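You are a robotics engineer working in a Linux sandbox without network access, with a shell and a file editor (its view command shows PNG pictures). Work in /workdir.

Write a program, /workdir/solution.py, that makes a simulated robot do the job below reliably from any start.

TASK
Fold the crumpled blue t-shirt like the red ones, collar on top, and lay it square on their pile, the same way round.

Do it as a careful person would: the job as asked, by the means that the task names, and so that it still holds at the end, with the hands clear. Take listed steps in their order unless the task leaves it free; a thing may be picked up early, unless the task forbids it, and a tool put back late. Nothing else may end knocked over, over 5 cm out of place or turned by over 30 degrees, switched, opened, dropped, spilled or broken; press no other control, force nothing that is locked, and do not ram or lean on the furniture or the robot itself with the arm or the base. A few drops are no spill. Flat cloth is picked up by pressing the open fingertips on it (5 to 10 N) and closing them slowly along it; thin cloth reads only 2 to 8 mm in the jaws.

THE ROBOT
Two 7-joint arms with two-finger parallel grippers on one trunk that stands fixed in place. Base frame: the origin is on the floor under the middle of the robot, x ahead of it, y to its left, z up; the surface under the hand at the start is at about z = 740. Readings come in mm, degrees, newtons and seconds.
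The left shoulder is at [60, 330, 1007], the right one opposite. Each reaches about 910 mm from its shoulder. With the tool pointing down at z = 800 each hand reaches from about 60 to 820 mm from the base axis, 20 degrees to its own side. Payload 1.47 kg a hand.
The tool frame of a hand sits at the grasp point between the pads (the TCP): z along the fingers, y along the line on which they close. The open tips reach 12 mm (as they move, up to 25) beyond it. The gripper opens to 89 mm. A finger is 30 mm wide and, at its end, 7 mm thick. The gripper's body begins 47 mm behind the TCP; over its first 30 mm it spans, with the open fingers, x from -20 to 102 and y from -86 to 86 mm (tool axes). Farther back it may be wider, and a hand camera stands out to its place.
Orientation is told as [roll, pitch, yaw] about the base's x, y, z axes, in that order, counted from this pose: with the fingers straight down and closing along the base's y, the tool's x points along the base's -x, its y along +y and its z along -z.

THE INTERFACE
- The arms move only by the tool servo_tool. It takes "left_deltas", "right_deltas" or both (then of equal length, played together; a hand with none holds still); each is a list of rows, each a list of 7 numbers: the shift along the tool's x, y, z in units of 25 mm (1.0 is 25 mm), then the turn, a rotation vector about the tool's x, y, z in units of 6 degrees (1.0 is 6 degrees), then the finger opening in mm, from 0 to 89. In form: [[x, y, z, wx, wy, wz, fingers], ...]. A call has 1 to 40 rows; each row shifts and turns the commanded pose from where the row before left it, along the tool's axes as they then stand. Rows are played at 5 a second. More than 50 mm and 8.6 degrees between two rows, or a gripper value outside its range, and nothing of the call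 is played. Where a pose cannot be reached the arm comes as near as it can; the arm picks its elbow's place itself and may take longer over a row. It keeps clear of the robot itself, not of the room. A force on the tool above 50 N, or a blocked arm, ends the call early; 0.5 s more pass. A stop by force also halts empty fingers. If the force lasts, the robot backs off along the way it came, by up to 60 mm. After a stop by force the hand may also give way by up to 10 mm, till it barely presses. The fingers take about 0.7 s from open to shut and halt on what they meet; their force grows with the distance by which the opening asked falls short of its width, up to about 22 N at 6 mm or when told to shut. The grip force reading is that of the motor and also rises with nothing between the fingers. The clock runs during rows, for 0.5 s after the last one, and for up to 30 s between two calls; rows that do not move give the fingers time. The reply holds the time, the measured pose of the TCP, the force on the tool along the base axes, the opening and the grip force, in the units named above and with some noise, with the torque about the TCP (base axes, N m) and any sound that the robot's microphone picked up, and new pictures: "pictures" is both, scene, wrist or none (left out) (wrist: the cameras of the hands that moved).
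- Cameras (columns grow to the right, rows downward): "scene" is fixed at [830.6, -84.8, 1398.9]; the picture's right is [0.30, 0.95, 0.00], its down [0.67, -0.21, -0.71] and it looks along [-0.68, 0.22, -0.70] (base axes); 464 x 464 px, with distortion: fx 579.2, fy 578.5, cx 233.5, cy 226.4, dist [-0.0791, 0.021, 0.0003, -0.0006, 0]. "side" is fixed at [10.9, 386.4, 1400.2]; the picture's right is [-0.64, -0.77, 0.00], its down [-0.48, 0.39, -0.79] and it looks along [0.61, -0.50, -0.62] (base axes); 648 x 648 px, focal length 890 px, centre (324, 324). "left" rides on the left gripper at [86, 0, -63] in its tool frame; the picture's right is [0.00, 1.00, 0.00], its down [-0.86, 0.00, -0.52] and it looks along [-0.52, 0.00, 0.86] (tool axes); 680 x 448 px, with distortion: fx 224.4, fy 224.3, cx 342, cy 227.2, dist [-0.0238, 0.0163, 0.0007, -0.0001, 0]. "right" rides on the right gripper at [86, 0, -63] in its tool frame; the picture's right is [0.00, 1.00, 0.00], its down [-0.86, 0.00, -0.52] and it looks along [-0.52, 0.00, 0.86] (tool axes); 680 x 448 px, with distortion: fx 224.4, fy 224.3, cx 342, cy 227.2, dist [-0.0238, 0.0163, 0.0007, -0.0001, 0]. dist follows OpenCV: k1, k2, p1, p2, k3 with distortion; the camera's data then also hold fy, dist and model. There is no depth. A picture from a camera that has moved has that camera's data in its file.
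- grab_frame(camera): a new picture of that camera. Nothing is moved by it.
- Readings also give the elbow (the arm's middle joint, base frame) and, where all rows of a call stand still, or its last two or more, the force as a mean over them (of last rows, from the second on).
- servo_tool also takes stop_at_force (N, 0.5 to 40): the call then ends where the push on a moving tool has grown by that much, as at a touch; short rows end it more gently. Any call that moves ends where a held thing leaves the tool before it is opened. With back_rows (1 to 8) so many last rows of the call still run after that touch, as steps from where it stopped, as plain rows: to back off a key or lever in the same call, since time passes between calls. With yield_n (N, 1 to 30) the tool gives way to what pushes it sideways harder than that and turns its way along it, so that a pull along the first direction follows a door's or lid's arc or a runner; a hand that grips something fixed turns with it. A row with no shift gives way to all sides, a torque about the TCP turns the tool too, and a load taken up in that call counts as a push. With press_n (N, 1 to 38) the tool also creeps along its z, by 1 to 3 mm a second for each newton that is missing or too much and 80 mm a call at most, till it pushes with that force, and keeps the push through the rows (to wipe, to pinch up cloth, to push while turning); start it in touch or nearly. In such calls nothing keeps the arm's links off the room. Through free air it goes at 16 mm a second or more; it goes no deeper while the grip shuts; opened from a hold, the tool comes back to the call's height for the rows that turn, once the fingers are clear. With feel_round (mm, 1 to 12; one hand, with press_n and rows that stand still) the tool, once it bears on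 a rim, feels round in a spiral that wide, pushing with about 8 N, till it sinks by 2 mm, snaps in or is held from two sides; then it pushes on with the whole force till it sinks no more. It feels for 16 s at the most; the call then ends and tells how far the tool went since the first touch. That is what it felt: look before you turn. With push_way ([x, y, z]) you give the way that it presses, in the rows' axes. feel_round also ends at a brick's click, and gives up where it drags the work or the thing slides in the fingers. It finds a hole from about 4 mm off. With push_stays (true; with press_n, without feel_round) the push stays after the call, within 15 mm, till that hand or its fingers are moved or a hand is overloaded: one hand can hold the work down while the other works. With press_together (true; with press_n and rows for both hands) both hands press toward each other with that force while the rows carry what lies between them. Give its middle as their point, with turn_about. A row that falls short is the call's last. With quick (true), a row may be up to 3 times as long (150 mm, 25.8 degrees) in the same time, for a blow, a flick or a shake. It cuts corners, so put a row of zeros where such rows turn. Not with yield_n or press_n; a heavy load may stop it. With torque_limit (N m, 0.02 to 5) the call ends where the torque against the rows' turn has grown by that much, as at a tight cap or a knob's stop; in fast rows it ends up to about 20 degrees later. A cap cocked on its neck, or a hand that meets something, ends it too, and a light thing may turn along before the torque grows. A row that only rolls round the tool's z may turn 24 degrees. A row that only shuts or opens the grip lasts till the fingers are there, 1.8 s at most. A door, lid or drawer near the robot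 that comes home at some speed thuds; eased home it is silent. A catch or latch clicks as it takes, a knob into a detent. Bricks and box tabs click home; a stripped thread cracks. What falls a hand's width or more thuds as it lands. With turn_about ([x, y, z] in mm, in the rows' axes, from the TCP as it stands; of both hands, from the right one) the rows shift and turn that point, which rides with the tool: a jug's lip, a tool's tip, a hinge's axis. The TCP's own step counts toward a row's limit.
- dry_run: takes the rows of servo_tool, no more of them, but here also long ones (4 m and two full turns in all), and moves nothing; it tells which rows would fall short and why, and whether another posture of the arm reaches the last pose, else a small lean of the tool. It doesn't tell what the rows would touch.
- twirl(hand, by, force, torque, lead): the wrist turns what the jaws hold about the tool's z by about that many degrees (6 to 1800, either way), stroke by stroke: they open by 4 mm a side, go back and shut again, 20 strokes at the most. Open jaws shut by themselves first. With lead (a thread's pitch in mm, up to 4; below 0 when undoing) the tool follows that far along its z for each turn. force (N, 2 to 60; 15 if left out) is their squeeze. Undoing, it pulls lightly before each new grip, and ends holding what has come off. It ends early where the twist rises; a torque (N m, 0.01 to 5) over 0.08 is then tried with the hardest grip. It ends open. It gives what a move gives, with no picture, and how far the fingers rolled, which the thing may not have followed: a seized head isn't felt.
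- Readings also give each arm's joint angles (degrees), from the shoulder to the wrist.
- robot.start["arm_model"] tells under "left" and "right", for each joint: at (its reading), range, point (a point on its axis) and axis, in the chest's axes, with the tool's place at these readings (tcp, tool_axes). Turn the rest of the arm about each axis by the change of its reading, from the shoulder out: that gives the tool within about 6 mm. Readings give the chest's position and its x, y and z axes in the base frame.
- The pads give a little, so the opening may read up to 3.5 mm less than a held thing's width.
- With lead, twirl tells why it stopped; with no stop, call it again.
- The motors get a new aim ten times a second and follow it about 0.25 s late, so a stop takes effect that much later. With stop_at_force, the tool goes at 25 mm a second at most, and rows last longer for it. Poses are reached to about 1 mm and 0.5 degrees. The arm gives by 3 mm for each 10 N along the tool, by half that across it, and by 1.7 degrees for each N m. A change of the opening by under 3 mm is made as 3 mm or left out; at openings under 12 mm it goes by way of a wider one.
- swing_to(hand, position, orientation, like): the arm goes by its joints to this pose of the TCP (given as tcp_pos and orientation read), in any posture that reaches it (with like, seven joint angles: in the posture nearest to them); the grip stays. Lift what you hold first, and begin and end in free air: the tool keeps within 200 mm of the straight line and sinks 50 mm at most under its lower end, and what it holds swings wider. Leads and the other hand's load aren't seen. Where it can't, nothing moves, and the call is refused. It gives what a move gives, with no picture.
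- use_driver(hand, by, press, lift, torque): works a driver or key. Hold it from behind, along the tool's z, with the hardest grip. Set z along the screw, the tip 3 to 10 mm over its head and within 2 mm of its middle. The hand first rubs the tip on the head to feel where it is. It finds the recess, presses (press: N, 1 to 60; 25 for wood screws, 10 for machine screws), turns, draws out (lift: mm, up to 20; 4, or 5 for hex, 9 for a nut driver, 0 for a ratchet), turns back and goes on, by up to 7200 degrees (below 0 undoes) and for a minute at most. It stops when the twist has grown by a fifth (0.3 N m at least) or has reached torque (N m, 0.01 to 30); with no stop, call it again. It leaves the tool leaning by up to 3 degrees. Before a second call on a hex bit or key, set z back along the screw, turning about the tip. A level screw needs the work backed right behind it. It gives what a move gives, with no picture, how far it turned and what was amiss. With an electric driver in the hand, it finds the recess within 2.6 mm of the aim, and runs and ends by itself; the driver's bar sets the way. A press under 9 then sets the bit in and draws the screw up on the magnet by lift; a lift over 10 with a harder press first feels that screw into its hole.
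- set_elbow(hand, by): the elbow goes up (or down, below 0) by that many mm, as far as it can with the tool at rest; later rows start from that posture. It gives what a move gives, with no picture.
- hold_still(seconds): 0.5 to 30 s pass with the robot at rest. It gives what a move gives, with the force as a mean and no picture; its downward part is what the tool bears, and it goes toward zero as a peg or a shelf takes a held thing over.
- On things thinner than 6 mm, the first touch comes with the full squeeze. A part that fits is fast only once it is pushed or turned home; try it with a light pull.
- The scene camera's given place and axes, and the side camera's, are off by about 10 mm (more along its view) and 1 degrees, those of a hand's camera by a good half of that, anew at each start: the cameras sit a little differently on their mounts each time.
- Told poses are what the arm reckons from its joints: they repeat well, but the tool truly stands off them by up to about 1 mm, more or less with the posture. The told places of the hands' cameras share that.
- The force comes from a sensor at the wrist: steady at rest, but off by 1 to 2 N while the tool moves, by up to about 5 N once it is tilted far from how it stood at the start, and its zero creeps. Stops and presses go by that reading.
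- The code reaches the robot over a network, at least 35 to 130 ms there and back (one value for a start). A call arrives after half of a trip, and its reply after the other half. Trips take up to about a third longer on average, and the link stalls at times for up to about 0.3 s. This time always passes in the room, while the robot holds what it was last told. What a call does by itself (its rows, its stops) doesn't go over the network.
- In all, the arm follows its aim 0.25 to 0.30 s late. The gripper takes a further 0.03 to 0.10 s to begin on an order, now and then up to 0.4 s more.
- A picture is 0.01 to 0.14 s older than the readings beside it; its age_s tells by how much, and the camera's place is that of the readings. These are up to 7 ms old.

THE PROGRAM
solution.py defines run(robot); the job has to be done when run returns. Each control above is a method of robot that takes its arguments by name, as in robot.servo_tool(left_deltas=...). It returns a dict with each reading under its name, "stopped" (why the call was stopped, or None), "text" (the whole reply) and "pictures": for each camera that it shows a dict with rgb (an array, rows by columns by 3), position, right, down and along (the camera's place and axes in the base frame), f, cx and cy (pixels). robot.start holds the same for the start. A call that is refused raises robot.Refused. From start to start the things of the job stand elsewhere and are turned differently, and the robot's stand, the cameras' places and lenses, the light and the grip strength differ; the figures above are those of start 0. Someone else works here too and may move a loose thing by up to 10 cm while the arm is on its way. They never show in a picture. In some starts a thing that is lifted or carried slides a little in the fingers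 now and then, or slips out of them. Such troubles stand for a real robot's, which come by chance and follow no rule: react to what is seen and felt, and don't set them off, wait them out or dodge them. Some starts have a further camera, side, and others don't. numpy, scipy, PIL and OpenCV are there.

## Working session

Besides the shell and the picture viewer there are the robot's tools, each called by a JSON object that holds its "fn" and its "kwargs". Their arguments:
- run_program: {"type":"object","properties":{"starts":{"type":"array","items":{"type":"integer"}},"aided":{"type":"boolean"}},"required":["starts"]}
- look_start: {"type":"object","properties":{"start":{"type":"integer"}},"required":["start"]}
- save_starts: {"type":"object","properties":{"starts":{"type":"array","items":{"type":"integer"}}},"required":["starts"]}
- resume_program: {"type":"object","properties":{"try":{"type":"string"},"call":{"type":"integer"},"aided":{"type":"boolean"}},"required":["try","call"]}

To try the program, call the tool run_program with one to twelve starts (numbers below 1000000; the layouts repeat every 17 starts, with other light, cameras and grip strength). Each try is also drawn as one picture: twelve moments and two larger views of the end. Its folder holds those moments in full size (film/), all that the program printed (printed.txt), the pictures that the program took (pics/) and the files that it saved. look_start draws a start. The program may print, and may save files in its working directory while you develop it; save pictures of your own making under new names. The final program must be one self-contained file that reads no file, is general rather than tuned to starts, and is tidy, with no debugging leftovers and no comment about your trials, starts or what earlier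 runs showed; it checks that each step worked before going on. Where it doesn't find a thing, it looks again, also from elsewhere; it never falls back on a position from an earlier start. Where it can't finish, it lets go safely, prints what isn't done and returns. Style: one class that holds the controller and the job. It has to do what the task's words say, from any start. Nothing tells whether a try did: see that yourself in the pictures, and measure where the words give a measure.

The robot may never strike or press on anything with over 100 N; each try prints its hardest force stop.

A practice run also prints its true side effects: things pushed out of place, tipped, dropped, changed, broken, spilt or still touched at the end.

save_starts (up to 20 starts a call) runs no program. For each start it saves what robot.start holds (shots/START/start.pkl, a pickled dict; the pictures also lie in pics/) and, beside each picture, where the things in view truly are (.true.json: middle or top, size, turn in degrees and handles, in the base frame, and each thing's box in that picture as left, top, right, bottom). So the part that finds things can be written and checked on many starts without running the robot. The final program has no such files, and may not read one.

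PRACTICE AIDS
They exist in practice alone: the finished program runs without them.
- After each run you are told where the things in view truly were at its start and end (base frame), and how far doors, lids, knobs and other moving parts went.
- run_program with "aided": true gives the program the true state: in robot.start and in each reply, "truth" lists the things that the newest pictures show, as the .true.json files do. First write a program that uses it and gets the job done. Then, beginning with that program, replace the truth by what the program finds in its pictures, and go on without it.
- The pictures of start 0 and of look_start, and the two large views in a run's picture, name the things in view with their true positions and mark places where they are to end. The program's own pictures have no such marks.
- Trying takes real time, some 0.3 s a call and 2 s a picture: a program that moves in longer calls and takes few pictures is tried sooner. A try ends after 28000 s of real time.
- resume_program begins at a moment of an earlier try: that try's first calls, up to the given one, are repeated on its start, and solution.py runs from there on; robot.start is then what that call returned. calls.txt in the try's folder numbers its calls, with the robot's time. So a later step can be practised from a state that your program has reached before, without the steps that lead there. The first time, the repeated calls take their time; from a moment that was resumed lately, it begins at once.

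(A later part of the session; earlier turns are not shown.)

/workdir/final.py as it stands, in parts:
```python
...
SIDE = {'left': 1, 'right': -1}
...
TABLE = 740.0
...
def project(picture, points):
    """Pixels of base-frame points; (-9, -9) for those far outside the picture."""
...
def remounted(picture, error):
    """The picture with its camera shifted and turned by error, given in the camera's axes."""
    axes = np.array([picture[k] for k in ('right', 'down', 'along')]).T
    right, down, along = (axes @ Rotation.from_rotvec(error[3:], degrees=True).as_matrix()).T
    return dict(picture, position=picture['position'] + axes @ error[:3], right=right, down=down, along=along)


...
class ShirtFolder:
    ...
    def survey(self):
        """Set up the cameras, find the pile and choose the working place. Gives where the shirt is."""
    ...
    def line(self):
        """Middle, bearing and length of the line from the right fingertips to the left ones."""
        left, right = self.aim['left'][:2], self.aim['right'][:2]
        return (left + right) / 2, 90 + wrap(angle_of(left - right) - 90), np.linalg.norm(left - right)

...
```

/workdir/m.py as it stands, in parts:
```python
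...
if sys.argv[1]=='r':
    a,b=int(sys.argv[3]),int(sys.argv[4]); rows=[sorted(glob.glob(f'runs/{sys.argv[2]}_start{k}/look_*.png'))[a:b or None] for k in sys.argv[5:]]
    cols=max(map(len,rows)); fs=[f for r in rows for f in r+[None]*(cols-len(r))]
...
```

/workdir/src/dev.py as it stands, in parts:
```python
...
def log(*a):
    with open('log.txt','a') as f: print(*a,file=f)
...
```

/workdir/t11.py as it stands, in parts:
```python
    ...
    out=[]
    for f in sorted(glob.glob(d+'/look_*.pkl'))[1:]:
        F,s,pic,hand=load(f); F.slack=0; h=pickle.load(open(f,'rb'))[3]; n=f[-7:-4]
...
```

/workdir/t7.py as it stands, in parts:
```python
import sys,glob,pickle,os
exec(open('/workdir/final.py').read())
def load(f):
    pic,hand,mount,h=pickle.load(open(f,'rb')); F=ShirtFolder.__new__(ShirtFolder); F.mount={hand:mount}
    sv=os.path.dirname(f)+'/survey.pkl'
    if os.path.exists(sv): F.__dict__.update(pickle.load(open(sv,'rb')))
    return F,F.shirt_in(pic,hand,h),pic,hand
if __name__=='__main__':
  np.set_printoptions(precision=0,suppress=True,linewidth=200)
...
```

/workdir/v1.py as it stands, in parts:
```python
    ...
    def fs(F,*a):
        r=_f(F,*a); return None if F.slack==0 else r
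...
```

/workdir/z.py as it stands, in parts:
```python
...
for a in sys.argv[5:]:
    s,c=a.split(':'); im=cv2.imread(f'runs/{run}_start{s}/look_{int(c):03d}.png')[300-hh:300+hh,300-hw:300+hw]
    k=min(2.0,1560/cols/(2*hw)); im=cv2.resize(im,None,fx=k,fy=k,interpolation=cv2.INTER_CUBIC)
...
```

View /workdir/v/m.png

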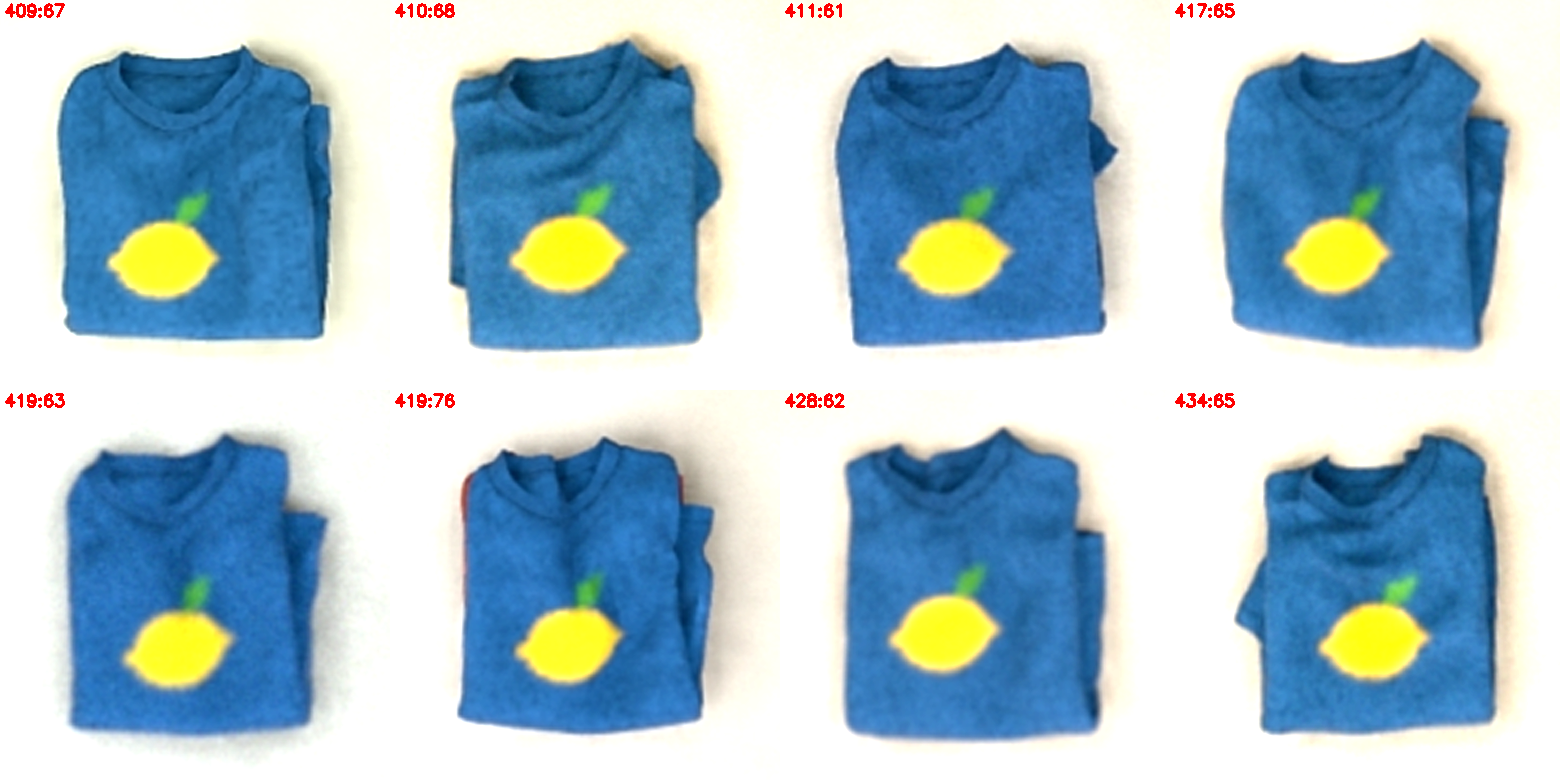

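```bash
cd /workdir && for s in 419 428 417; do echo == $s; awk '/= strip_frame/{c++} c>=1{print} /untidiness/{exit}' runs/017_start$s/log.txt | cut -c1-230 | grep -v print_in; done; cat w.py
```

```text
== 419
  = strip_frame [823,10.7 -0.999,-0.0443]
>> pinch [l:(edge=409,62.4 out=-0.999,-0.0443) r:(edge=412,-79.6 out=-0.999,-0.0443) 55] 
53 t=144.0 re=1310 n7 l 417,60,841 o3,-4,-88 F0,0,0 w54.9| r 420,-77,842 o-3,-4,92 F-0,0,0 w54.9| 
  = find_edge 414,62.7
  = find_edge 414,-79.5
54 t=145.9 re=1328 n6 l 424,61,766 o3,-4,-88 F0,0,1 w54.9| r 423,-77,766 o-3,-4,92 F0,0,1 w54.9| 
55 t=146.7 re=1342 n1 l 424,61,766 o3,-4,-88 F-0,0,3 w54.9| r 423,-77,765 o-3,-4,93 F-1,-0,3 w54.9| 
56 t=147.6 re=1353 n1 l 424,60,765 o3,-4,-88 F-0,1,4 w54.9| r 423,-77,765 o-3,-4,93 F-0,-0,3 w55.2| 
57 t=148.4 re=1364 n1 l 424,60,765 o3,-4,-88 F-0,1,4 w54.9| r 423,-77,765 o-3,-4,93 F-1,-1,5 w55.2| 
58 t=151.2 re=1421 n6 l 453,61,769 o3,-4,-88 F0,-1,7 w3.6| r 452,-75,770 o-3,-4,93 F-1,-0,7 w4.5| 
59 t=155.3 re=1489 n17 l 487,69,902 o-0,-8,-88 F0,-1,-0 w3.3| r 495,-80,906 o-0,-8,92 F-0,2,0 w4.5| 
  = find_edge 649,3.02
  = find_edge 651,3.11
60 t=157.6 re=1532 n8 l 642,76,785 o-0,-8,-88 F-0,-1,2 w3.6| r 655,-72,784 o-0,-8,93 F-1,2,2 w4.5| 
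61 t=159.8 re=1564 n6 l 702,80,854 o-0,-8,-87 F0,0,0 w29.7| r 714,-69,853 o-0,-8,92 F-0,0,1 w29.7| 
  = fold_in_half [475,-4.72 0.999,0.0443]
>> lay_on_pile [0.999,0.0443] l:False
62 t=162.2 re=1568 n6 l 524,-1,1187 o-0,14,-180 F0,0,-0 w88.8| r 401,-371,1024 o-0,0,180 F0,-0,0 w88.8| 
  J grab_frame 63 51,15,-15,66,-5,88,36 | -27,-28,17,132,8,74,-15
  = shirt 63 (centre=579,5.27 face_up=True whole=True) area 38972.0
   TRUTH [[672, 54, 754], [650, -62, 747], [611, -58, 755], [536, 45, 754], [691, 21, 749]] 0.28 777.0
  = strip_frame [471,2.77 1,0.0232]
  = untidiness 12
== 428
  = strip_frame [786,-233 -1,-0.0296]
>> pinch [l:(edge=374,-168 out=-1,-0.0296) r:(edge=379,-320 out=-1,-0.0296) 55] 
54 t=142.7 re=1405 n7 l 385,-169,845 o3,-4,-88 F0,-0,-0 w54.8| r 390,-312,842 o-3,-4,92 F0,0,-0 w54.8| 
  = find_edge 378,-167
  = find_edge 380,-320
55 t=145.3 re=1431 n6 l 387,-170,765 o4,-4,-89 F1,0,2 w55.2| r 388,-319,765 o-3,-4,92 F0,0,2 w55.2| 
56 t=146.1 re=1442 n1 l 387,-170,765 o4,-4,-89 F0,0,4 w55.2| r 388,-318,765 o-4,-4,92 F1,-0,4 w55.2| 
57 t=148.4 re=1485 n6 l 413,-170,769 o4,-4,-88 F-0,0,6 w4.5| r 416,-318,769 o-3,-4,92 F-0,0,8 w5.5| 
58 t=152.2 re=1555 n16 l 489,-161,902 o-0,-8,-88 F-0,-1,0 w4.0| r 493,-321,903 o-0,-8,92 F0,1,-0 w5.2| 
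  = find_edge 670,-237
  = find_edge 655,-237
59 t=154.7 re=1596 n8 l 655,-153,784 o8,-15,-90 F-0,-1,0 w4.0| r 665,-315,783 o-0,-8,92 F-0,1,0 w5.2| 
60 t=156.9 re=1619 n7 l 711,-148,853 o18,-22,-92 F0,-1,-1 w30.0| r 724,-313,854 o-0,-8,92 F0,0,0 w30.0| 
  = fold_in_half [489,-242 1,0.0296]
>> lay_on_pile [1,0.0296] l:False
61 t=159.6 re=1623 n6 l 400,134,1025 o0,0,180 F-0,0,0 w88.8| r 539,-239,1188 o0,14,-180 F0,0,0 w88.8| 
  J grab_frame 62 18,-17,11,124,3,72,27 | -33,-8,40,91,3,81,8
  = shirt 62 (centre=594,-246 face_up=True whole=True) area 41508.0
   TRUTH [[662, -231, 749], [638, -315, 751], [650, -209, 754], [576, -158, 746], [706, -222, 753]] 0.31 776.0
  = strip_frame [485,-249 1,0.0271]
  = untidiness 21.7
== 417
  = strip_frame [787,224 -1,0.0107]
>> pinch [l:(edge=380,302 out=-1,0.0107) r:(edge=365,155 out=-1,0.0107) 55] 
55 t=140.3 re=1575 n7 l 388,296,842 o3,-4,-91 F0,-0,0 w54.4| r 374,158,845 o-3,-4,90 F-0,-0,-0 w54.7| 
  = find_edge 386,302
  = find_edge 365,155
56 t=143.0 re=1599 n6 l 395,300,766 o3,-4,-91 F0,-1,3 w54.7| r 374,157,765 o-3,-4,89 F0,-0,1 w55.1| 
57 t=143.8 re=1609 n1 l 394,299,765 o3,-4,-91 F1,-0,4 w55.1| r 374,157,765 o-3,-4,89 F0,-0,1 w55.1| 
58 t=144.7 re=1617 n1 l 394,299,765 o3,-4,-91 F1,-0,4 w55.1| r 374,158,764 o-3,-4,89 F0,-1,3 w55.1| 
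59 t=145.5 re=1630 n1 l 394,299,765 o3,-4,-91 F1,-1,4 w55.1| r 374,158,763 o-3,-4,89 F0,-1,4 w55.1| 
60 t=152.6 re=1766 n6 l 424,300,769 o4,-4,-91 F0,-0,8 w4.8| r 403,158,768 o-4,-4,89 F1,0,6 w7.1| 
61 t=156.4 re=1834 n16 l 491,304,898 o-0,-8,-90 F0,-2,0 w4.1| r 492,151,912 o0,-8,89 F-0,2,-0 w5.4| 
  = find_edge 654,226
  = find_edge 640,226
62 t=158.7 re=1921 n8 l 640,302,784 o0,-8,-90 F0,-2,1 w4.1| r 654,147,785 o-8,-14,90 F-0,2,0 w6.1| 
63 t=160.8 re=1974 n6 l 699,303,854 o0,-8,-90 F0,0,-0 w29.9| r 710,142,854 o-18,-21,93 F0,-0,-0 w29.9| 
  = fold_in_half [472,228 1,-0.0107]
>> lay_on_pile [1,-0.0107] l:False
64 t=163.7 re=1979 n6 l 524,227,1188 o-0,14,180 F-0,0,0 w88.4| r 399,-143,1023 o0,0,180 F0,0,0 w88.7| 
  J grab_frame 65 5,-9,8,94,-2,81,13 | -3,-20,28,125,10,73,21
  = shirt 65 (centre=583,223 face_up=True whole=True) area 43460.0
   TRUTH [[659, 239, 745], [649, 147, 749], [605, 135, 749], [547, 247, 745], [695, 229, 742]] 0.31 786.0
  = strip_frame [473,226 1,-0.012]
  = untidiness 20.5
# w.py COLS files... : crops of wrist pictures round the fingertips
import sys,cv2,numpy as np,os
cols=int(sys.argv[1]); W=1560//cols; ims=[]
for f in sys.argv[2:]:
    im=cv2.imread(f)[170:370,210:470]; im=np.clip(255*(im/255.)**0.7*1.1,0,255).astype(np.uint8); im=cv2.resize(im,(W,W*200//260),interpolation=cv2.INTER_CUBIC)
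    cv2.putText(im,f.split('start')[-1][:-4],(4,16),0,0.55,(0,255,255),1); ims.append(im)
while len(ims)%cols: ims.append(ims[0]*0)
cv2.imwrite('v/m.png',np.vstack([np.hstack(ims[i:i+cols]) for i in range(0,len(ims),cols)]))
```

```bash
cd /workdir && grep -B3 -A0 "= strip_frame" runs/017_start{419,428,417,409,411}/log.txt | grep TRUTH | cut -c1-200; cat > f.py <<'E'
# f.py COLS files... : full wrist pictures
import sys,cv2,numpy as np
cols=int(sys.argv[1]); W=1560//cols; ims=[]
for f in sys.argv[2:]:
    im=cv2.imread(f)[60:400,110:570]; im=np.clip(255*(im/255.)**0.7*1.1,0,255).astype(np.uint8); im=cv2.resize(im,(W,W*340//460),interpolation=cv2.INTER_CUBIC)
    cv2.putText(im,f.split('start')[-1][:-4],(4,16),0,0.55,(0,0,255),2); ims.append(im)
while len(ims)%cols: ims.append(ims[0]*0)
cv2.imwrite('v/m.png',np.vstack([np.hstack(ims[i:i+cols]) for i in range(0,len(ims),cols)]))
E
R=runs/017_start; python3 f.py 4 ${R}419/c053_{le,ri}.jpg ${R}419/c058_{le,ri}.jpg ${R}419/c059_{le,ri}.jpg ${R}419/c060_{le,ri}.jpg ${R}428/c054_{le,ri}.jpg ${R}428/c057_{le,ri}.jpg ${R}428/c058_{le,ri}.jpg ${R}428/c059_{le,ri}.jpg
```

```text
runs/017_start419/log.txt-   TRUTH [[815, 99, 760], [808, -54, 770], [468, -43, 755], [531, 16, 770], [412, 2, 742]] 0.48 780.0
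runs/017_start419/log.txt-   TRUTH [[672, 54, 754], [650, -62, 747], [611, -58, 755], [536, 45, 754], [691, 21, 749]] 0.28 777.0
runs/017_start428/log.txt-   TRUTH [[783, -181, 764], [754, -296, 756], [440, -230, 761], [490, -212, 777], [375, -232, 742]] 0.51 787.0
runs/017_start428/log.txt-   TRUTH [[662, -231, 749], [638, -315, 751], [650, -209, 754], [576, -158, 746], [706, -222, 753]] 0.31 776.0
runs/017_start417/log.txt-   TRUTH [[791, 261, 747], [783, 170, 756], [423, 171, 757], [502, 207, 759], [369, 224, 742]] 0.5 779.0
runs/017_start417/log.txt-   TRUTH [[659, 239, 745], [649, 147, 749], [605, 135, 749], [547, 247, 745], [695, 229, 742]] 0.31 786.0
runs/017_start409/log.txt-   TRUTH [[781, 63, 754], [774, -43, 755], [423, -59, 750], [455, -17, 769], [364, 39, 743]] 0.53 787.0
runs/017_start409/log.txt-   TRUTH [[666, 55, 749], [659, -56, 758], [602, -71, 766], [533, 56, 749], [699, 37, 742]] 0.3 779.0
runs/017_start411/log.txt-   TRUTH [[779, -157, 753], [751, -321, 759], [476, -231, 759], [461, -283, 768], [370, -233, 742]] 0.5 777.0
runs/017_start411/log.txt-   TRUTH [[676, -196, 746], [638, -342, 748], [630, -211, 754], [538, -197, 759], [707, -212, 742]] 0.29 779.0
runs/017_start411/log.txt-   TRUTH [[781, -177, 766], [772, -267, 751], [455, -262, 745], [467, -253, 770], [364, -248, 742]] 0.53 779.0
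runs/017_start411/log.txt-   TRUTH [[649, -217, 752], [646, -281, 748], [613, -276, 747], [582, -186, 753], [696, -216, 742]] 0.29 777.0
```

View /workdir/v/m.png

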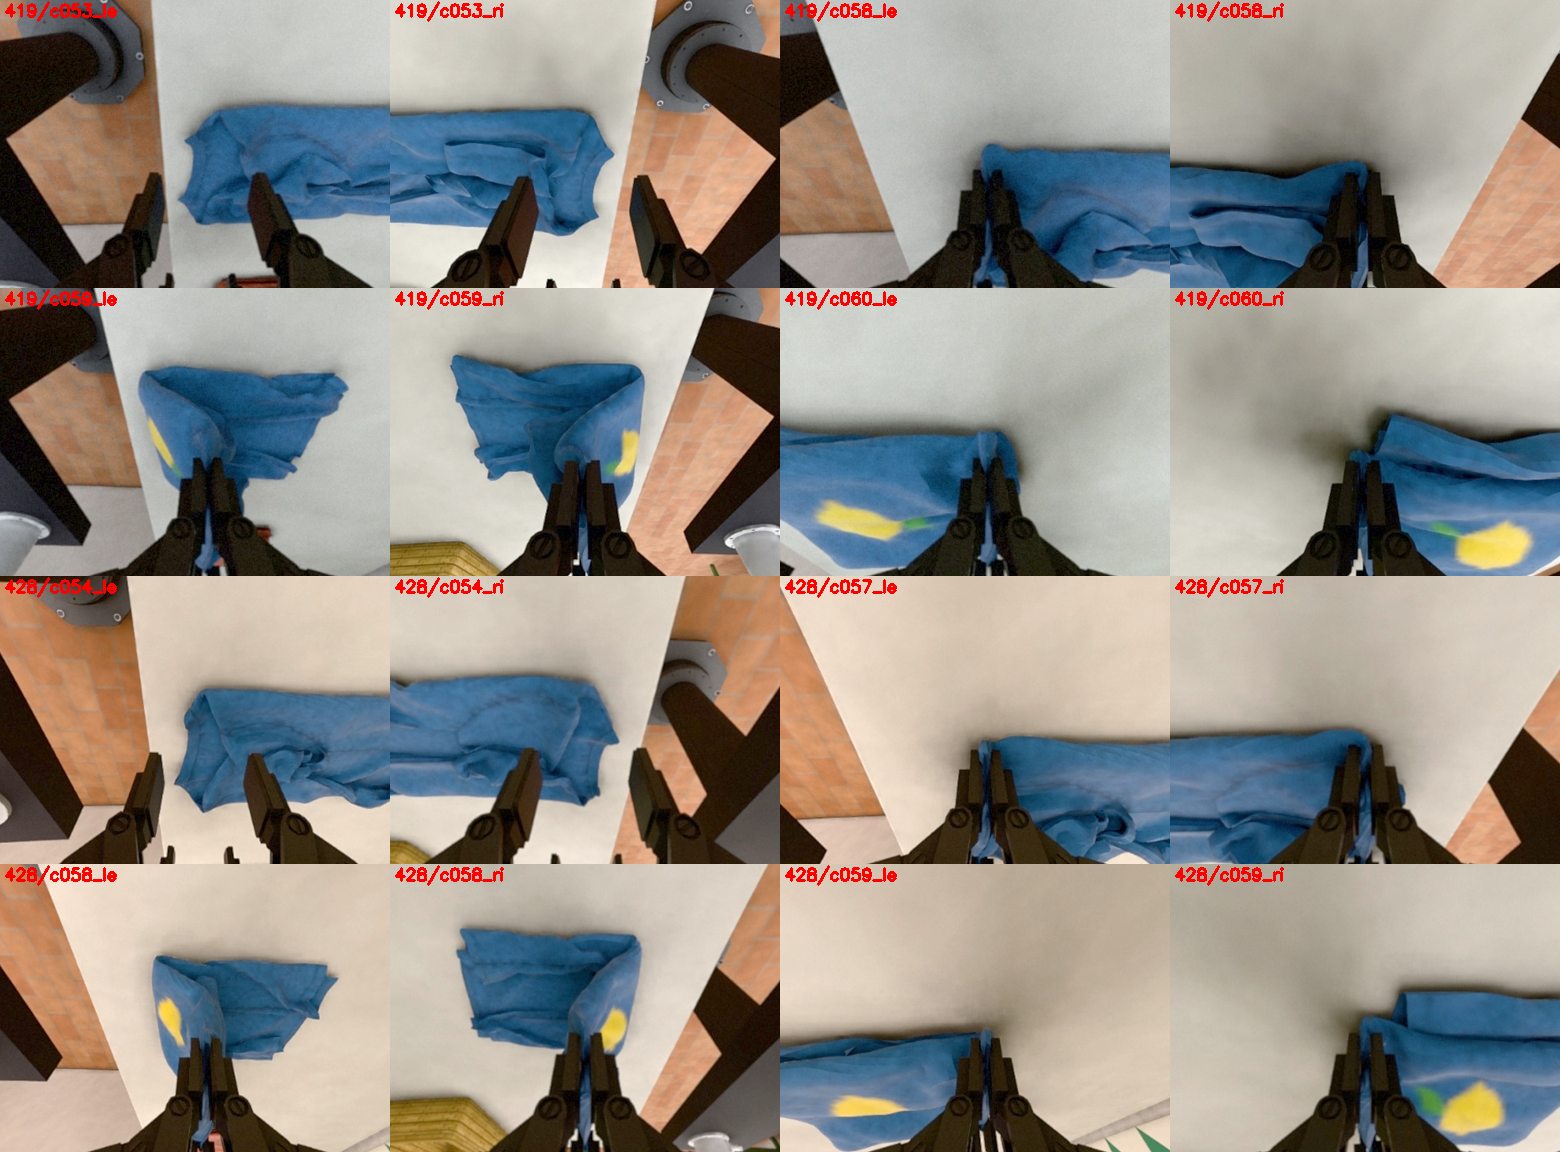

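```bash
cd /workdir && cat t7.py | head -20; cat > o.py <<'E'
# o.py RUN start... : strip look, mid-fold wrist views, package look; same lateral frame
import sys,pickle,re,glob
exec(open('/workdir/final.py').read())
def ortho(pic,mount,h,cx,cy,hx=260,hy=150):
    P=np.stack(np.meshgrid(cx+np.arange(hx,-hx,-1.),cy+np.arange(hy,-hy,-1.),indexing='ij'),-1)
    px=project(remounted(pic,mount),np.concatenate([P,np.full(P.shape[:2]+(1,),TABLE+h)],-1)).astype(np.float32)
    o=cv2.remap(pic['rgb'],px,None,cv2.INTER_CUBIC)[:,:,::-1]
    return np.clip(255*(o/255.)**0.7*1.1,0,255).astype(np.uint8)
def wrist(d,n,h):
    p=pickle.load(open(f'{d}/c{n:03d}_{h[:2]}.cam','rb')); p['rgb']=cv2.imread(f'{d}/c{n:03d}_{h[:2]}.jpg')[:,:,::-1].copy(); return p
if __name__=='__main__':
  rows=[]
  for s in sys.argv[2:]:
    d=f'runs/{sys.argv[1]}_start{s}'; L=open(d+'/log.txt').read().split('\n'); S=pickle.load(open(d+'/survey.pkl','rb'))
    j=[i for i,l in enumerate(L) if '= fold_in_half [' in l][0]; calls=[(i,int(l.split()[0]),l) for i,l in enumerate(L[:j]) if re.match(r'\d+ t=',l)]
    mid=calls[-3][1]; looks=sorted(int(f[-7:-4]) for f in glob.glob(d+'/look_*.pkl')); a=max(k for k in looks if k<mid); b=min(k for k in looks if k>mid)
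    xy=lambda l:[np.array(m.split(','),float) for m in re.findall(r'[lr] (-?\d+,-?\d+,\d+) o',l)]
    g=xy(calls[-4][2]); e=xy(calls[-2][2]); cy=(g[0][1]+g[1][1])/2; cx=g[0][0]+170
    ims=[]
    for k,h in((a,6),(b,14)):
        pic,hand,m,_=pickle.load(open(f'{d}/look_{k:03d}.pkl','rb')); ims.append(ortho(pic,m,h,cx,cy))
    l,r=(ortho(wrist(d,mid,h),S['mount'][h],6,cx,cy) for h in SIDE); ims.insert(1,np.hstack([l[:,:150],r[:,150:]]))
    for im,pp in zip(ims,(g,[],e)):
        for u in(-90,0,90): im[::4,150+u]=(0,0,255)
        for p in pp: cv2.circle(im,(int(150-p[1]+cy),int(260-p[0]+cx)),4,(0,255,255),-1)
    cv2.putText(ims[0],s,(4,16),0,0.6,(0,0,255),2); rows.append(np.hstack(ims))
  while len(rows)%2: rows.append(rows[0]*0)
  m=np.vstack([np.hstack(rows[i:i+2]) for i in range(0,len(rows),2)]); cv2.imwrite('v/m.png',cv2.resize(m,None,fx=.87,fy=.87,interpolation=cv2.INTER_AREA))
E
python3 o.py 017 419 428 417 410 411 434
```

```text
import sys,glob,pickle,os
exec(open('/workdir/final.py').read())
def load(f):
    pic,hand,mount,h=pickle.load(open(f,'rb')); F=ShirtFolder.__new__(ShirtFolder); F.mount={hand:mount}
    sv=os.path.dirname(f)+'/survey.pkl'
    if os.path.exists(sv): F.__dict__.update(pickle.load(open(sv,'rb')))
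    return F,F.shirt_in(pic,hand,h),pic,hand
if __name__=='__main__':
  np.set_printoptions(precision=0,suppress=True,linewidth=200)
  for f in sorted(sum((glob.glob(a) for a in sys.argv[1:]),[])):
    F,s,pic,hand=load(f); fit=F.match_outline(s)
    if fit.overlap<0.78 or area(s.mask)<115000: continue
    hem,al=F.fold_axis(s,fit); e=F.profile(s,hem,al); S=e.sides(0,430)
    print(f[5:-4],'%.3f'%fit.overlap,'ang %.1f'%wrap(angle_of(al)-180),'hem',hem,'L',np.nanmax(e.ends(-80,80)[1]),'lo',S[0,[15,30,60,120,200]],np.nanmin(S[0]),'hi',S[1,[15,30,60,120,200]],np.nanmax(S[1]),'hemv',e.ends(-135,135)[0,[0,60,135,210,270]])
```

View /workdir/v/m.png

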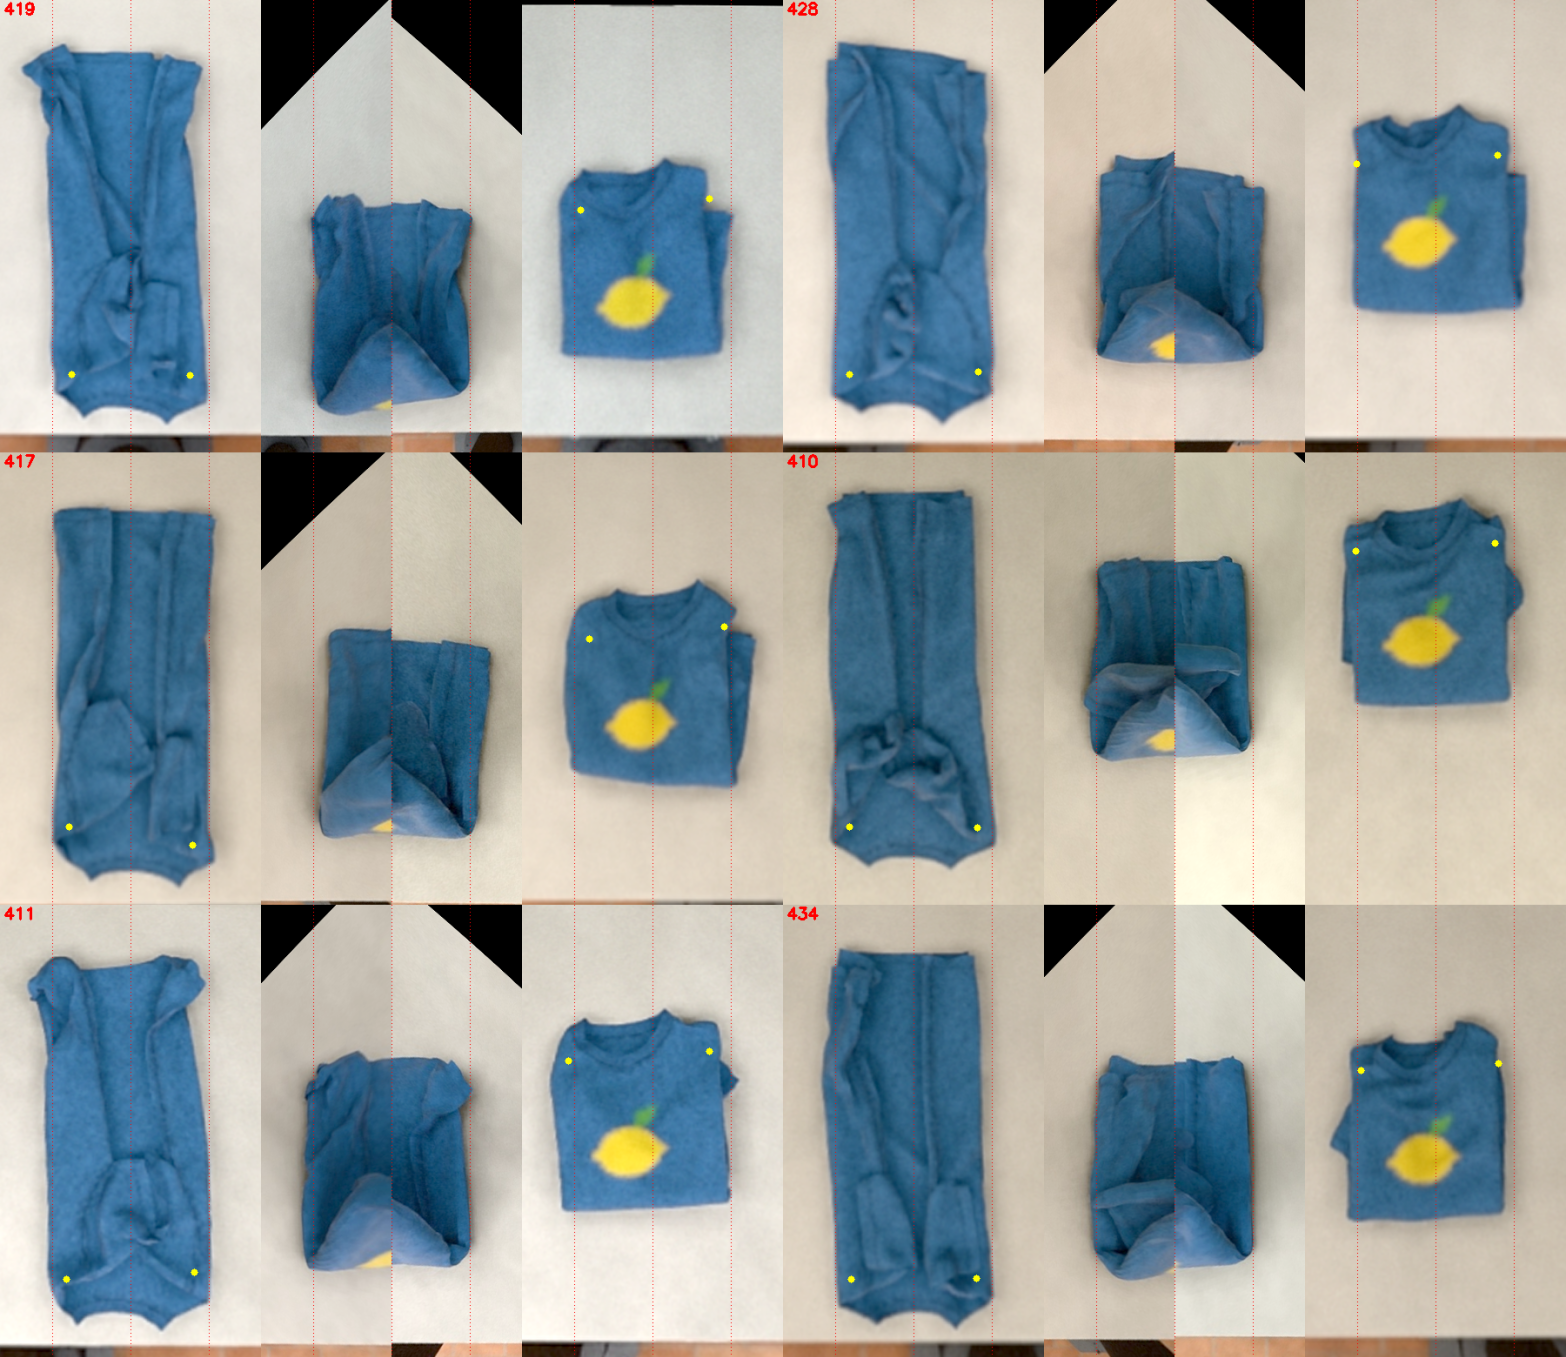

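```bash
cd /workdir && cat > g.py <<'E'
# g.py RUN idx starts... : look idx with the grips that followed, and the next look
import sys,cv2,numpy as np,glob,re
from t7 import *
run,idx=sys.argv[1],int(sys.argv[2]); ims=[]
for s in sys.argv[3:]:
    d=f'runs/{run}_start{s}'; fs=sorted(glob.glob(d+'/look_*.png')); L=open(d+'/log.txt').read()
    f=fs[idx]; n=int(f[-7:-4]); F,sh,pic,hand=load(f[:-3]+'pkl'); c=(sh.rim.min(0)+sh.rim.max(0))/2; im=cv2.imread(f)
    P=lambda p:(int(300-(p[1]-c[1])),int(300-(p[0]-c[0])))
    t=L[L.index('= shirt %d '%n):]; m=re.search(r'TRUTH (\[\[.*\]\])',t[:400])
    if m:
        for k,p in enumerate(eval(m.group(1))): cv2.circle(im,P(p),6,[(0,255,0),(0,255,0),(255,0,255),(255,0,255),(255,255,255)][k],2)
    l=t[t.index('>> pinch'):].split('\n')[0]
    for h,e,o in re.findall(r'([lr]):\(edge=(\S+) out=([^ )]+)',l):
        e,o=np.array(eval(e)),np.array(eval(o)); cv2.line(im,P(e-28*o),P(e+26*o),(0,0,255) if h=='l' else (0,255,255),2)
    ims+=[im[30:570,30:570],cv2.imread(fs[idx+1])[30:570,30:570]]; cv2.putText(ims[-2],s,(4,30),0,1,(0,0,255),2)
C=4 if len(ims)<=16 else 6
ims=[cv2.resize(np.clip(255*(i/255.)**0.75*1.1,0,255).astype(np.uint8),(1560//C,1560//C),interpolation=cv2.INTER_AREA) for i in ims]
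while len(ims)%C: ims.append(ims[0]*0)
cv2.imwrite('v/m.png',np.vstack([np.hstack(ims[i:i+C]) for i in range(0,len(ims),C)]))
E
python3 g.py 017 1 409 413 415 416 417 422 411 419
```

```text
(no output)
```

View /workdir/v/m.png

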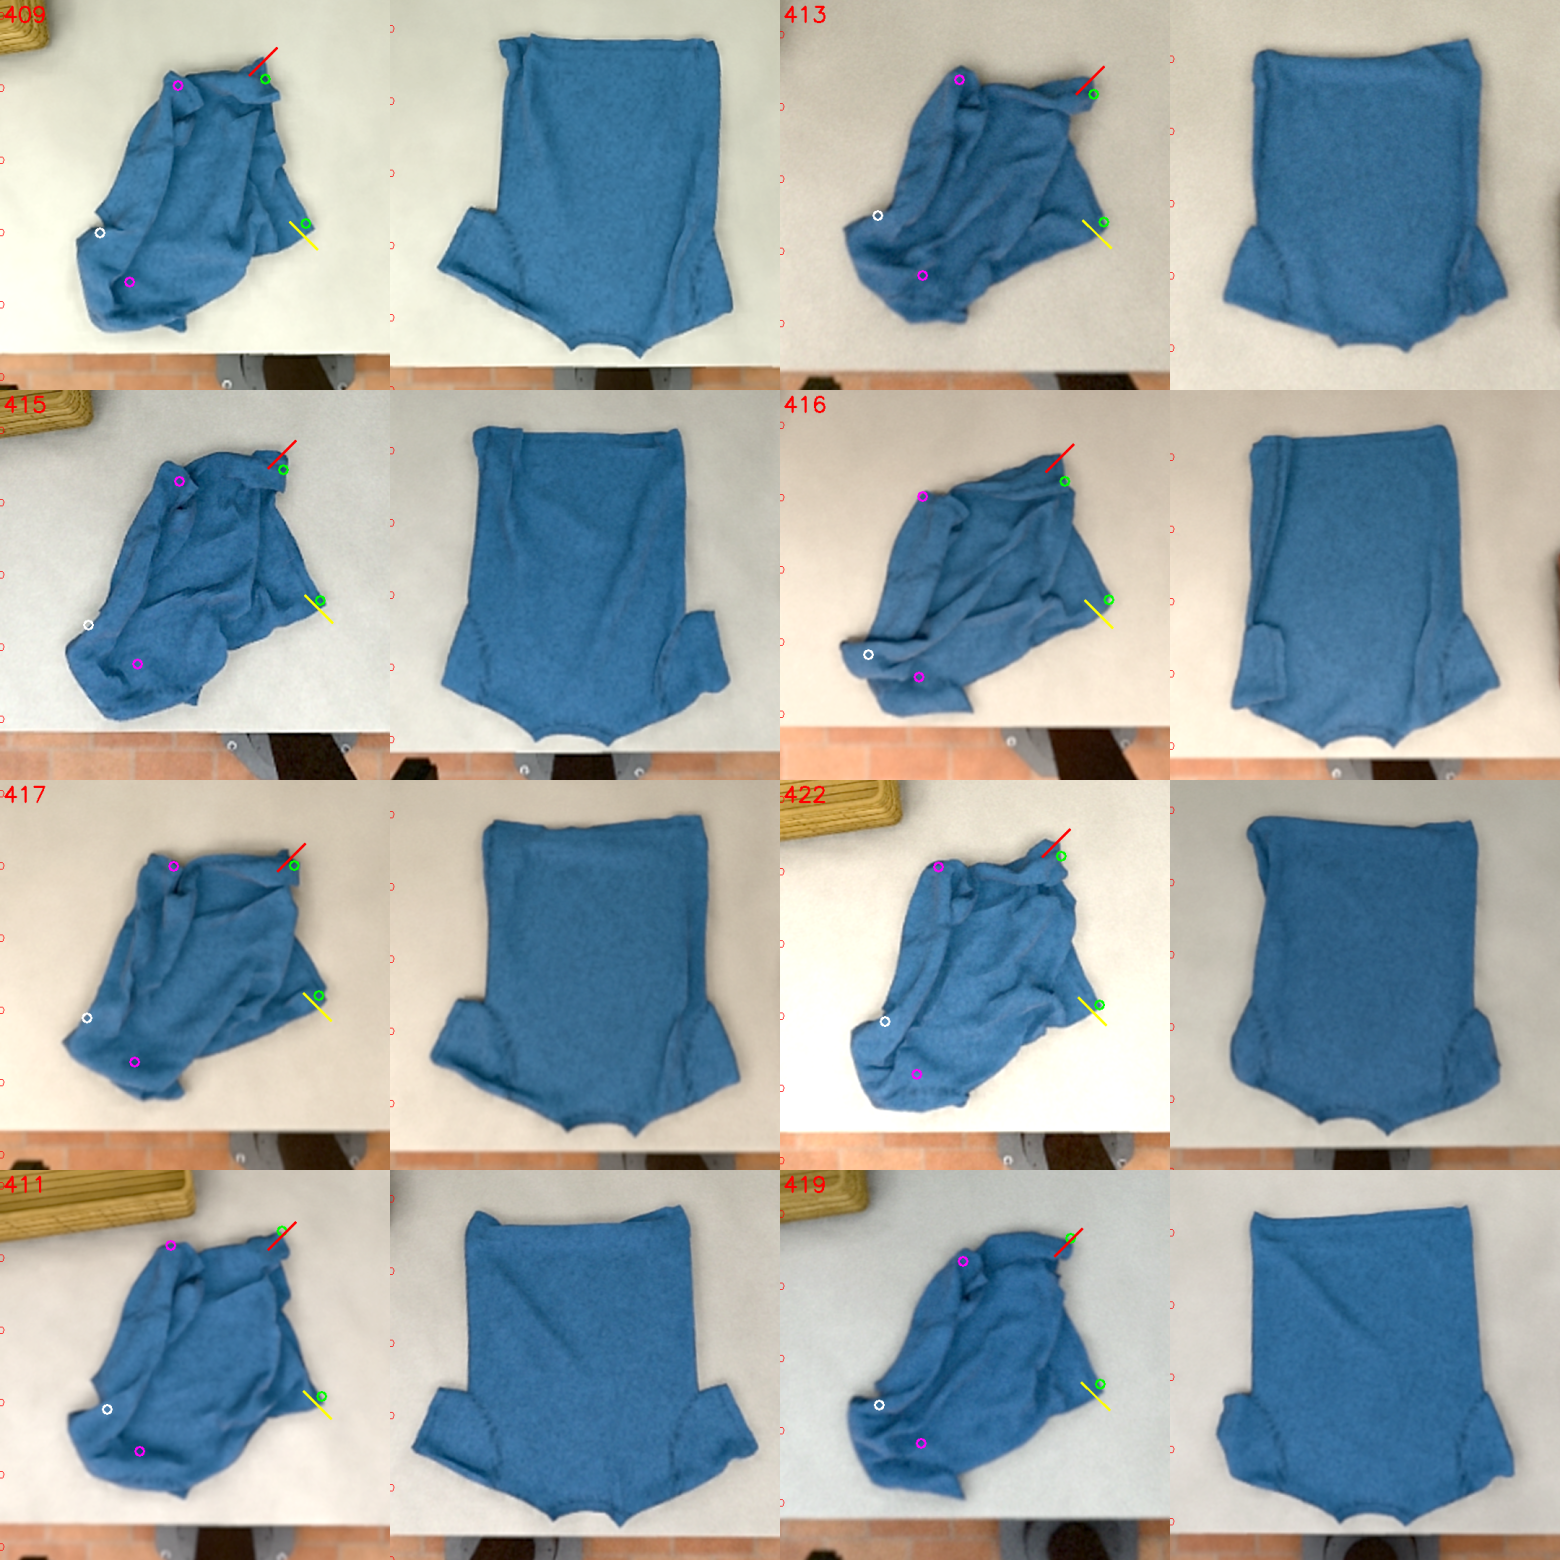

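```bash
cd /workdir && for s in 419 414; do echo == $s; awk '/fold_sides/{c++} c>=1{print} /strip_frame/{exit}' runs/017_start$s/log.txt | cut -c1-250 | grep -v -E "print_in|match_out|TRUTH"; done
```

```text
== 419
>> fold_sides [] 
  = fold_axis [825,14.2 -0.997,-0.0766]
>> pinch [r:(edge=506,-199 out=0.0766,-0.997 end=494,-36.9) l:(edge=797,-145 out=0.0766,-0.997 end=789,-45.3)] 
26 t=70.7 re=733 n8 l 774,-139,844 o-6,56,152 F-0,0,2 w48.3| r 512,-200,843 o-3,16,-176 F-1,1,0 w47.7| 
  = find_edge 506,-192
  = find_edge 797,-140
27 t=72.7 re=746 n6 l 773,-132,767 o-5,56,152 F-1,1,5 w48.9| r 513,-190,768 o-4,16,-176 F-2,-0,4 w48.0| 
28 t=73.5 re=756 n1 l 773,-132,767 o-5,56,152 F-1,1,6 w48.9| r 513,-190,768 o-4,16,-176 F-1,-0,4 w48.0| 
29 t=80.6 re=843 n6 l 784,-111,768 o-6,56,151 F0,1,8 w2.4| r 512,-165,771 o-4,16,-176 F-0,2,5 w3.6| 
30 t=82.9 re=882 n8 l 770,-33,774 o10,59,160 F-1,0,1 w2.4| r 482,-48,790 o-28,33,176 F0,0,2 w3.6| 
31 t=84.5 re=908 n4 l 727,-5,828 o10,59,161 F-0,0,0 w25.5| 
32 t=87.0 re=942 n7 l 401,422,1025 o0,0,-180 F0,0,0 w88.8| 
33 t=89.6 re=983 n8 r 486,-22,777 o37,15,-171 F1,1,-0 w3.6| 
34 t=91.1 re=998 n5 r 473,-1,819 o37,15,-170 F1,-0,-1 w25.5|  !!right hand out of reach, approached as far as the arm can: row 4 (row 4: joint 6 at its end (1 is at the shoulder); short by 11.0 mm and 0.0 degrees)
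35 t=95.1 re=1006 n5 l 400,370,1024 o0,0,180 F-0,0,0 w88.8| r 405,-334,1011 o3,2,180 F-0,0,0 w88.8|  !!right hand out of reach, approached as far as the arm can: row 5 (row 5: joint 5, 7 at its end (1 is at the shoulder); short by 40.0 mm and 4.0 deg
  J swing_to 36 -6,-27,-0,133,-0,74,-6 | -22,3,24,107,175,-70,-175
  J swing_to 37 -6,-27,-0,133,-0,74,-6 | -6,-27,-0,133,-0,74,-7
38 t=106.8 re=1022 n5 l 400,370,1025 o0,-0,-180 F0,0,-0 w88.8| r 555,-2,1188 o-0,13,180 F-0,0,0 w88.8| 
  J grab_frame 39 -6,-26,-0,133,-0,74,-6 | 19,23,29,55,-20,94,42
  = shirt 39 (centre=613,42.1 face_up=False whole=True) area 101856.0
  = lies_ready False
>> pinch [l:(edge=535,208 out=-0.0766,0.997 end=552,-9.29) r:(edge=792,157 out=-0.0766,0.997 end=798,75.8)] 
40 t=109.4 re=1030 n6 l 541,208,844 o4,16,-175 F0,0,0 w48.3| r 773,141,844 o6,56,-143 F-0,-1,3 w48.0| 
  = find_edge 535,214
  = find_edge 791,162
41 t=111.3 re=1042 n6 l 542,213,768 o4,16,-175 F1,0,2 w48.3| r 768,154,767 o6,56,-142 F-2,-1,6 w48.3| 
42 t=112.1 re=1049 n1 l 542,213,768 o4,16,-175 F0,1,4 w48.3| r 768,154,767 o6,56,-142 F-2,-1,6 w48.3| 
43 t=119.2 re=1126 n6 l 543,188,770 o4,16,-175 F0,1,5 w2.7| r 782,134,769 o6,57,-142 F-2,-1,8 w3.3| 
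44 t=122.0 re=1173 n10 l 539,1,795 o30,29,-168 F0,0,0 w2.4| r 781,65,776 o-10,59,-151 F-2,-0,2 w3.3| 
45 t=123.5 re=1196 n4 r 740,31,828 o-10,59,-151 F-1,0,2 w26.1| 
46 t=126.1 re=1229 n8 r 399,-420,1025 o-0,0,180 F-0,-0,0 w88.8| 
47 t=128.5 re=1274 n8 l 546,-23,785 o-34,15,180 F0,0,0 w2.4| 
48 t=130.2 re=1290 n5 l 533,-57,858 o-34,15,180 F0,1,-0 w25.5| 
49 t=132.9 re=1293 n6 l 401,369,1026 o-0,-0,180 F0,0,0 w88.8| r 400,-371,1024 o-0,-0,180 F0,0,-0 w88.8| 
  J swing_to 50 63,-48,-50,130,-34,87,27 | -6,-27,-0,133,-0,74,-6
51 t=140.8 re=1302 n5 l 401,370,1025 o0,-0,-180 F0,0,-0 w88.8| r 554,-2,1188 o-0,14,-180 F-0,0,-1 w88.8| 
  J grab_frame 52 63,-48,-50,130,-34,87,27 | 18,22,29,56,-20,93,41
  = shirt 52 (centre=618,2.06 face_up=False whole=True) area 69932.0
  = lies_ready False
  = strip_frame [823,10.7 -0.999,-0.0443]
== 414
>> fold_sides [] 
  = fold_axis [709,23.2 -1,-0.0214]
>> pinch [r:(edge=397,-185 out=0.0214,-1 end=393,3.4) l:(edge=690,-136 out=0.0214,-1 end=688,-32.3)] 
23 t=73.5 re=793 n6 l 681,-136,846 o-4,20,150 F-0,0,0 w47.6| r 404,-183,844 o-4,16,-179 F-0,-0,-0 w47.6| 
  = find_edge 397,-180
  = find_edge 690,-133
24 t=76.3 re=813 n6 l 680,-133,768 o-4,20,150 F-1,0,2 w47.6| r 404,-179,768 o-3,16,-180 F-3,-1,7 w48.5| 
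25 t=77.2 re=823 n1 l 680,-133,768 o-4,20,150 F-1,1,4 w47.6| r 404,-179,768 o-4,16,-180 F-3,-1,7 w48.5| 
26 t=84.2 re=913 n6 l 693,-111,769 o-4,20,151 F-1,0,5 w2.7| r 404,-154,770 o-4,16,-180 F0,-0,3 w4.1| 
27 t=87.8 re=971 n9 l 679,-21,780 o24,32,158 F-1,-0,1 w2.7| r 382,-7,789 o-29,31,173 F-0,-1,-1 w3.6| 
28 t=89.4 re=994 n4 l 661,14,851 o24,32,159 F-1,-0,0 w25.7| 
29 t=92.3 re=1030 n7 l 403,450,1025 o0,-0,180 F-0,-0,-0 w88.4| 
30 t=94.7 re=1062 n8 r 386,17,778 o36,15,-174 F0,1,0 w3.2| 
31 t=97.1 re=1085 n5 r 370,52,849 o36,15,-174 F0,2,0 w26.4| 
32 t=99.7 re=1088 n5 l 400,401,1025 o0,-0,-180 F-0,-0,0 w88.4| r 401,-341,1025 o-0,0,-180 F0,-1,-0 w88.4| 
  J swing_to 33 -11,-26,-0,132,-0,74,-11 | -101,60,128,129,-43,95,41
  J swing_to 34 -11,-26,-0,132,-0,74,-11 | -2,-27,0,133,0,74,-2
35 t=111.1 re=1103 n5 l 436,18,1190 o-0,14,-180 F-0,0,1 w88.4| r 400,-341,1025 o0,-0,180 F0,-0,-0 w88.4| 
  J grab_frame 36 2,-4,40,87,-7,86,42 | -2,-27,0,133,0,74,-2
  = shirt 36 (centre=497,55.4 face_up=False whole=True) area 105204.0
  = lies_ready False
>> pinch [l:(edge=370,223 out=-0.0214,1 end=375,23) r:(edge=683,181 out=-0.0214,1 end=685,78.7)] 
37 t=113.8 re=1111 n7 l 378,224,843 o4,16,-178 F-0,0,0 w48.5| r 676,179,853 o4,24,-148 F0,-0,2 w48.5| 
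  = find_edge 370,219
  = find_edge 683,188
38 t=115.7 re=1123 n6 l 378,218,768 o4,16,-178 F-3,0,6 w48.8| r 671,187,769 o3,24,-148 F-3,-1,8 w49.1| 
39 t=122.4 re=1200 n6 l 380,193,770 o4,16,-178 F-0,1,8 w4.8| r 685,167,771 o4,24,-148 F-2,0,10 w3.6| 
40 t=125.2 re=1254 n9 l 363,32,796 o30,30,-171 F-0,0,1 w3.6| r 676,65,776 o-23,35,-156 F-0,-0,2 w3.6| 
41 t=126.7 re=1281 n4 r 656,30,844 o-22,34,-156 F-0,-0,-1 w25.2| 
42 t=129.0 re=1322 n7 r 402,-392,1025 o0,-0,-180 F-0,-0,0 w88.7| 
43 t=131.7 re=1380 n8 l 368,8,786 o-35,15,176 F0,0,0 w3.2| 
44 t=133.3 re=1400 n5 l 354,-25,857 o-36,15,176 F0,-0,1 w26.4| 
45 t=135.7 re=1402 n5 l 392,340,1006 o-5,2,-180 F-0,-0,0 w88.7| r 401,-342,1024 o0,-0,-180 F0,-0,-0 w88.7|  !!left hand out of reach, approached as far as the arm can: row 5 (row 5: joint 5, 7 at its end (1 is at the shoulder); short by 61.0 mm and 5
  J swing_to 46 -10,-26,-1,132,-0,74,-11 | -130,38,140,132,-24,80,21
  J swing_to 47 -10,-26,-1,132,-0,74,-11 | -2,-27,0,133,0,74,-2
48 t=149.5 re=1418 n5 l 437,18,1188 o-0,14,-180 F-0,-0,1 w88.7| r 400,-342,1024 o0,0,180 F0,-0,0 w88.7| 
  J grab_frame 49 3,-3,39,87,-7,86,43 | -2,-27,0,133,0,74,-2
  = shirt 49 (centre=491,7.28 face_up=False whole=True) area 67260.0
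  = lies_ready False
  = strip_frame [705,3.55 -1,0.0181]
```

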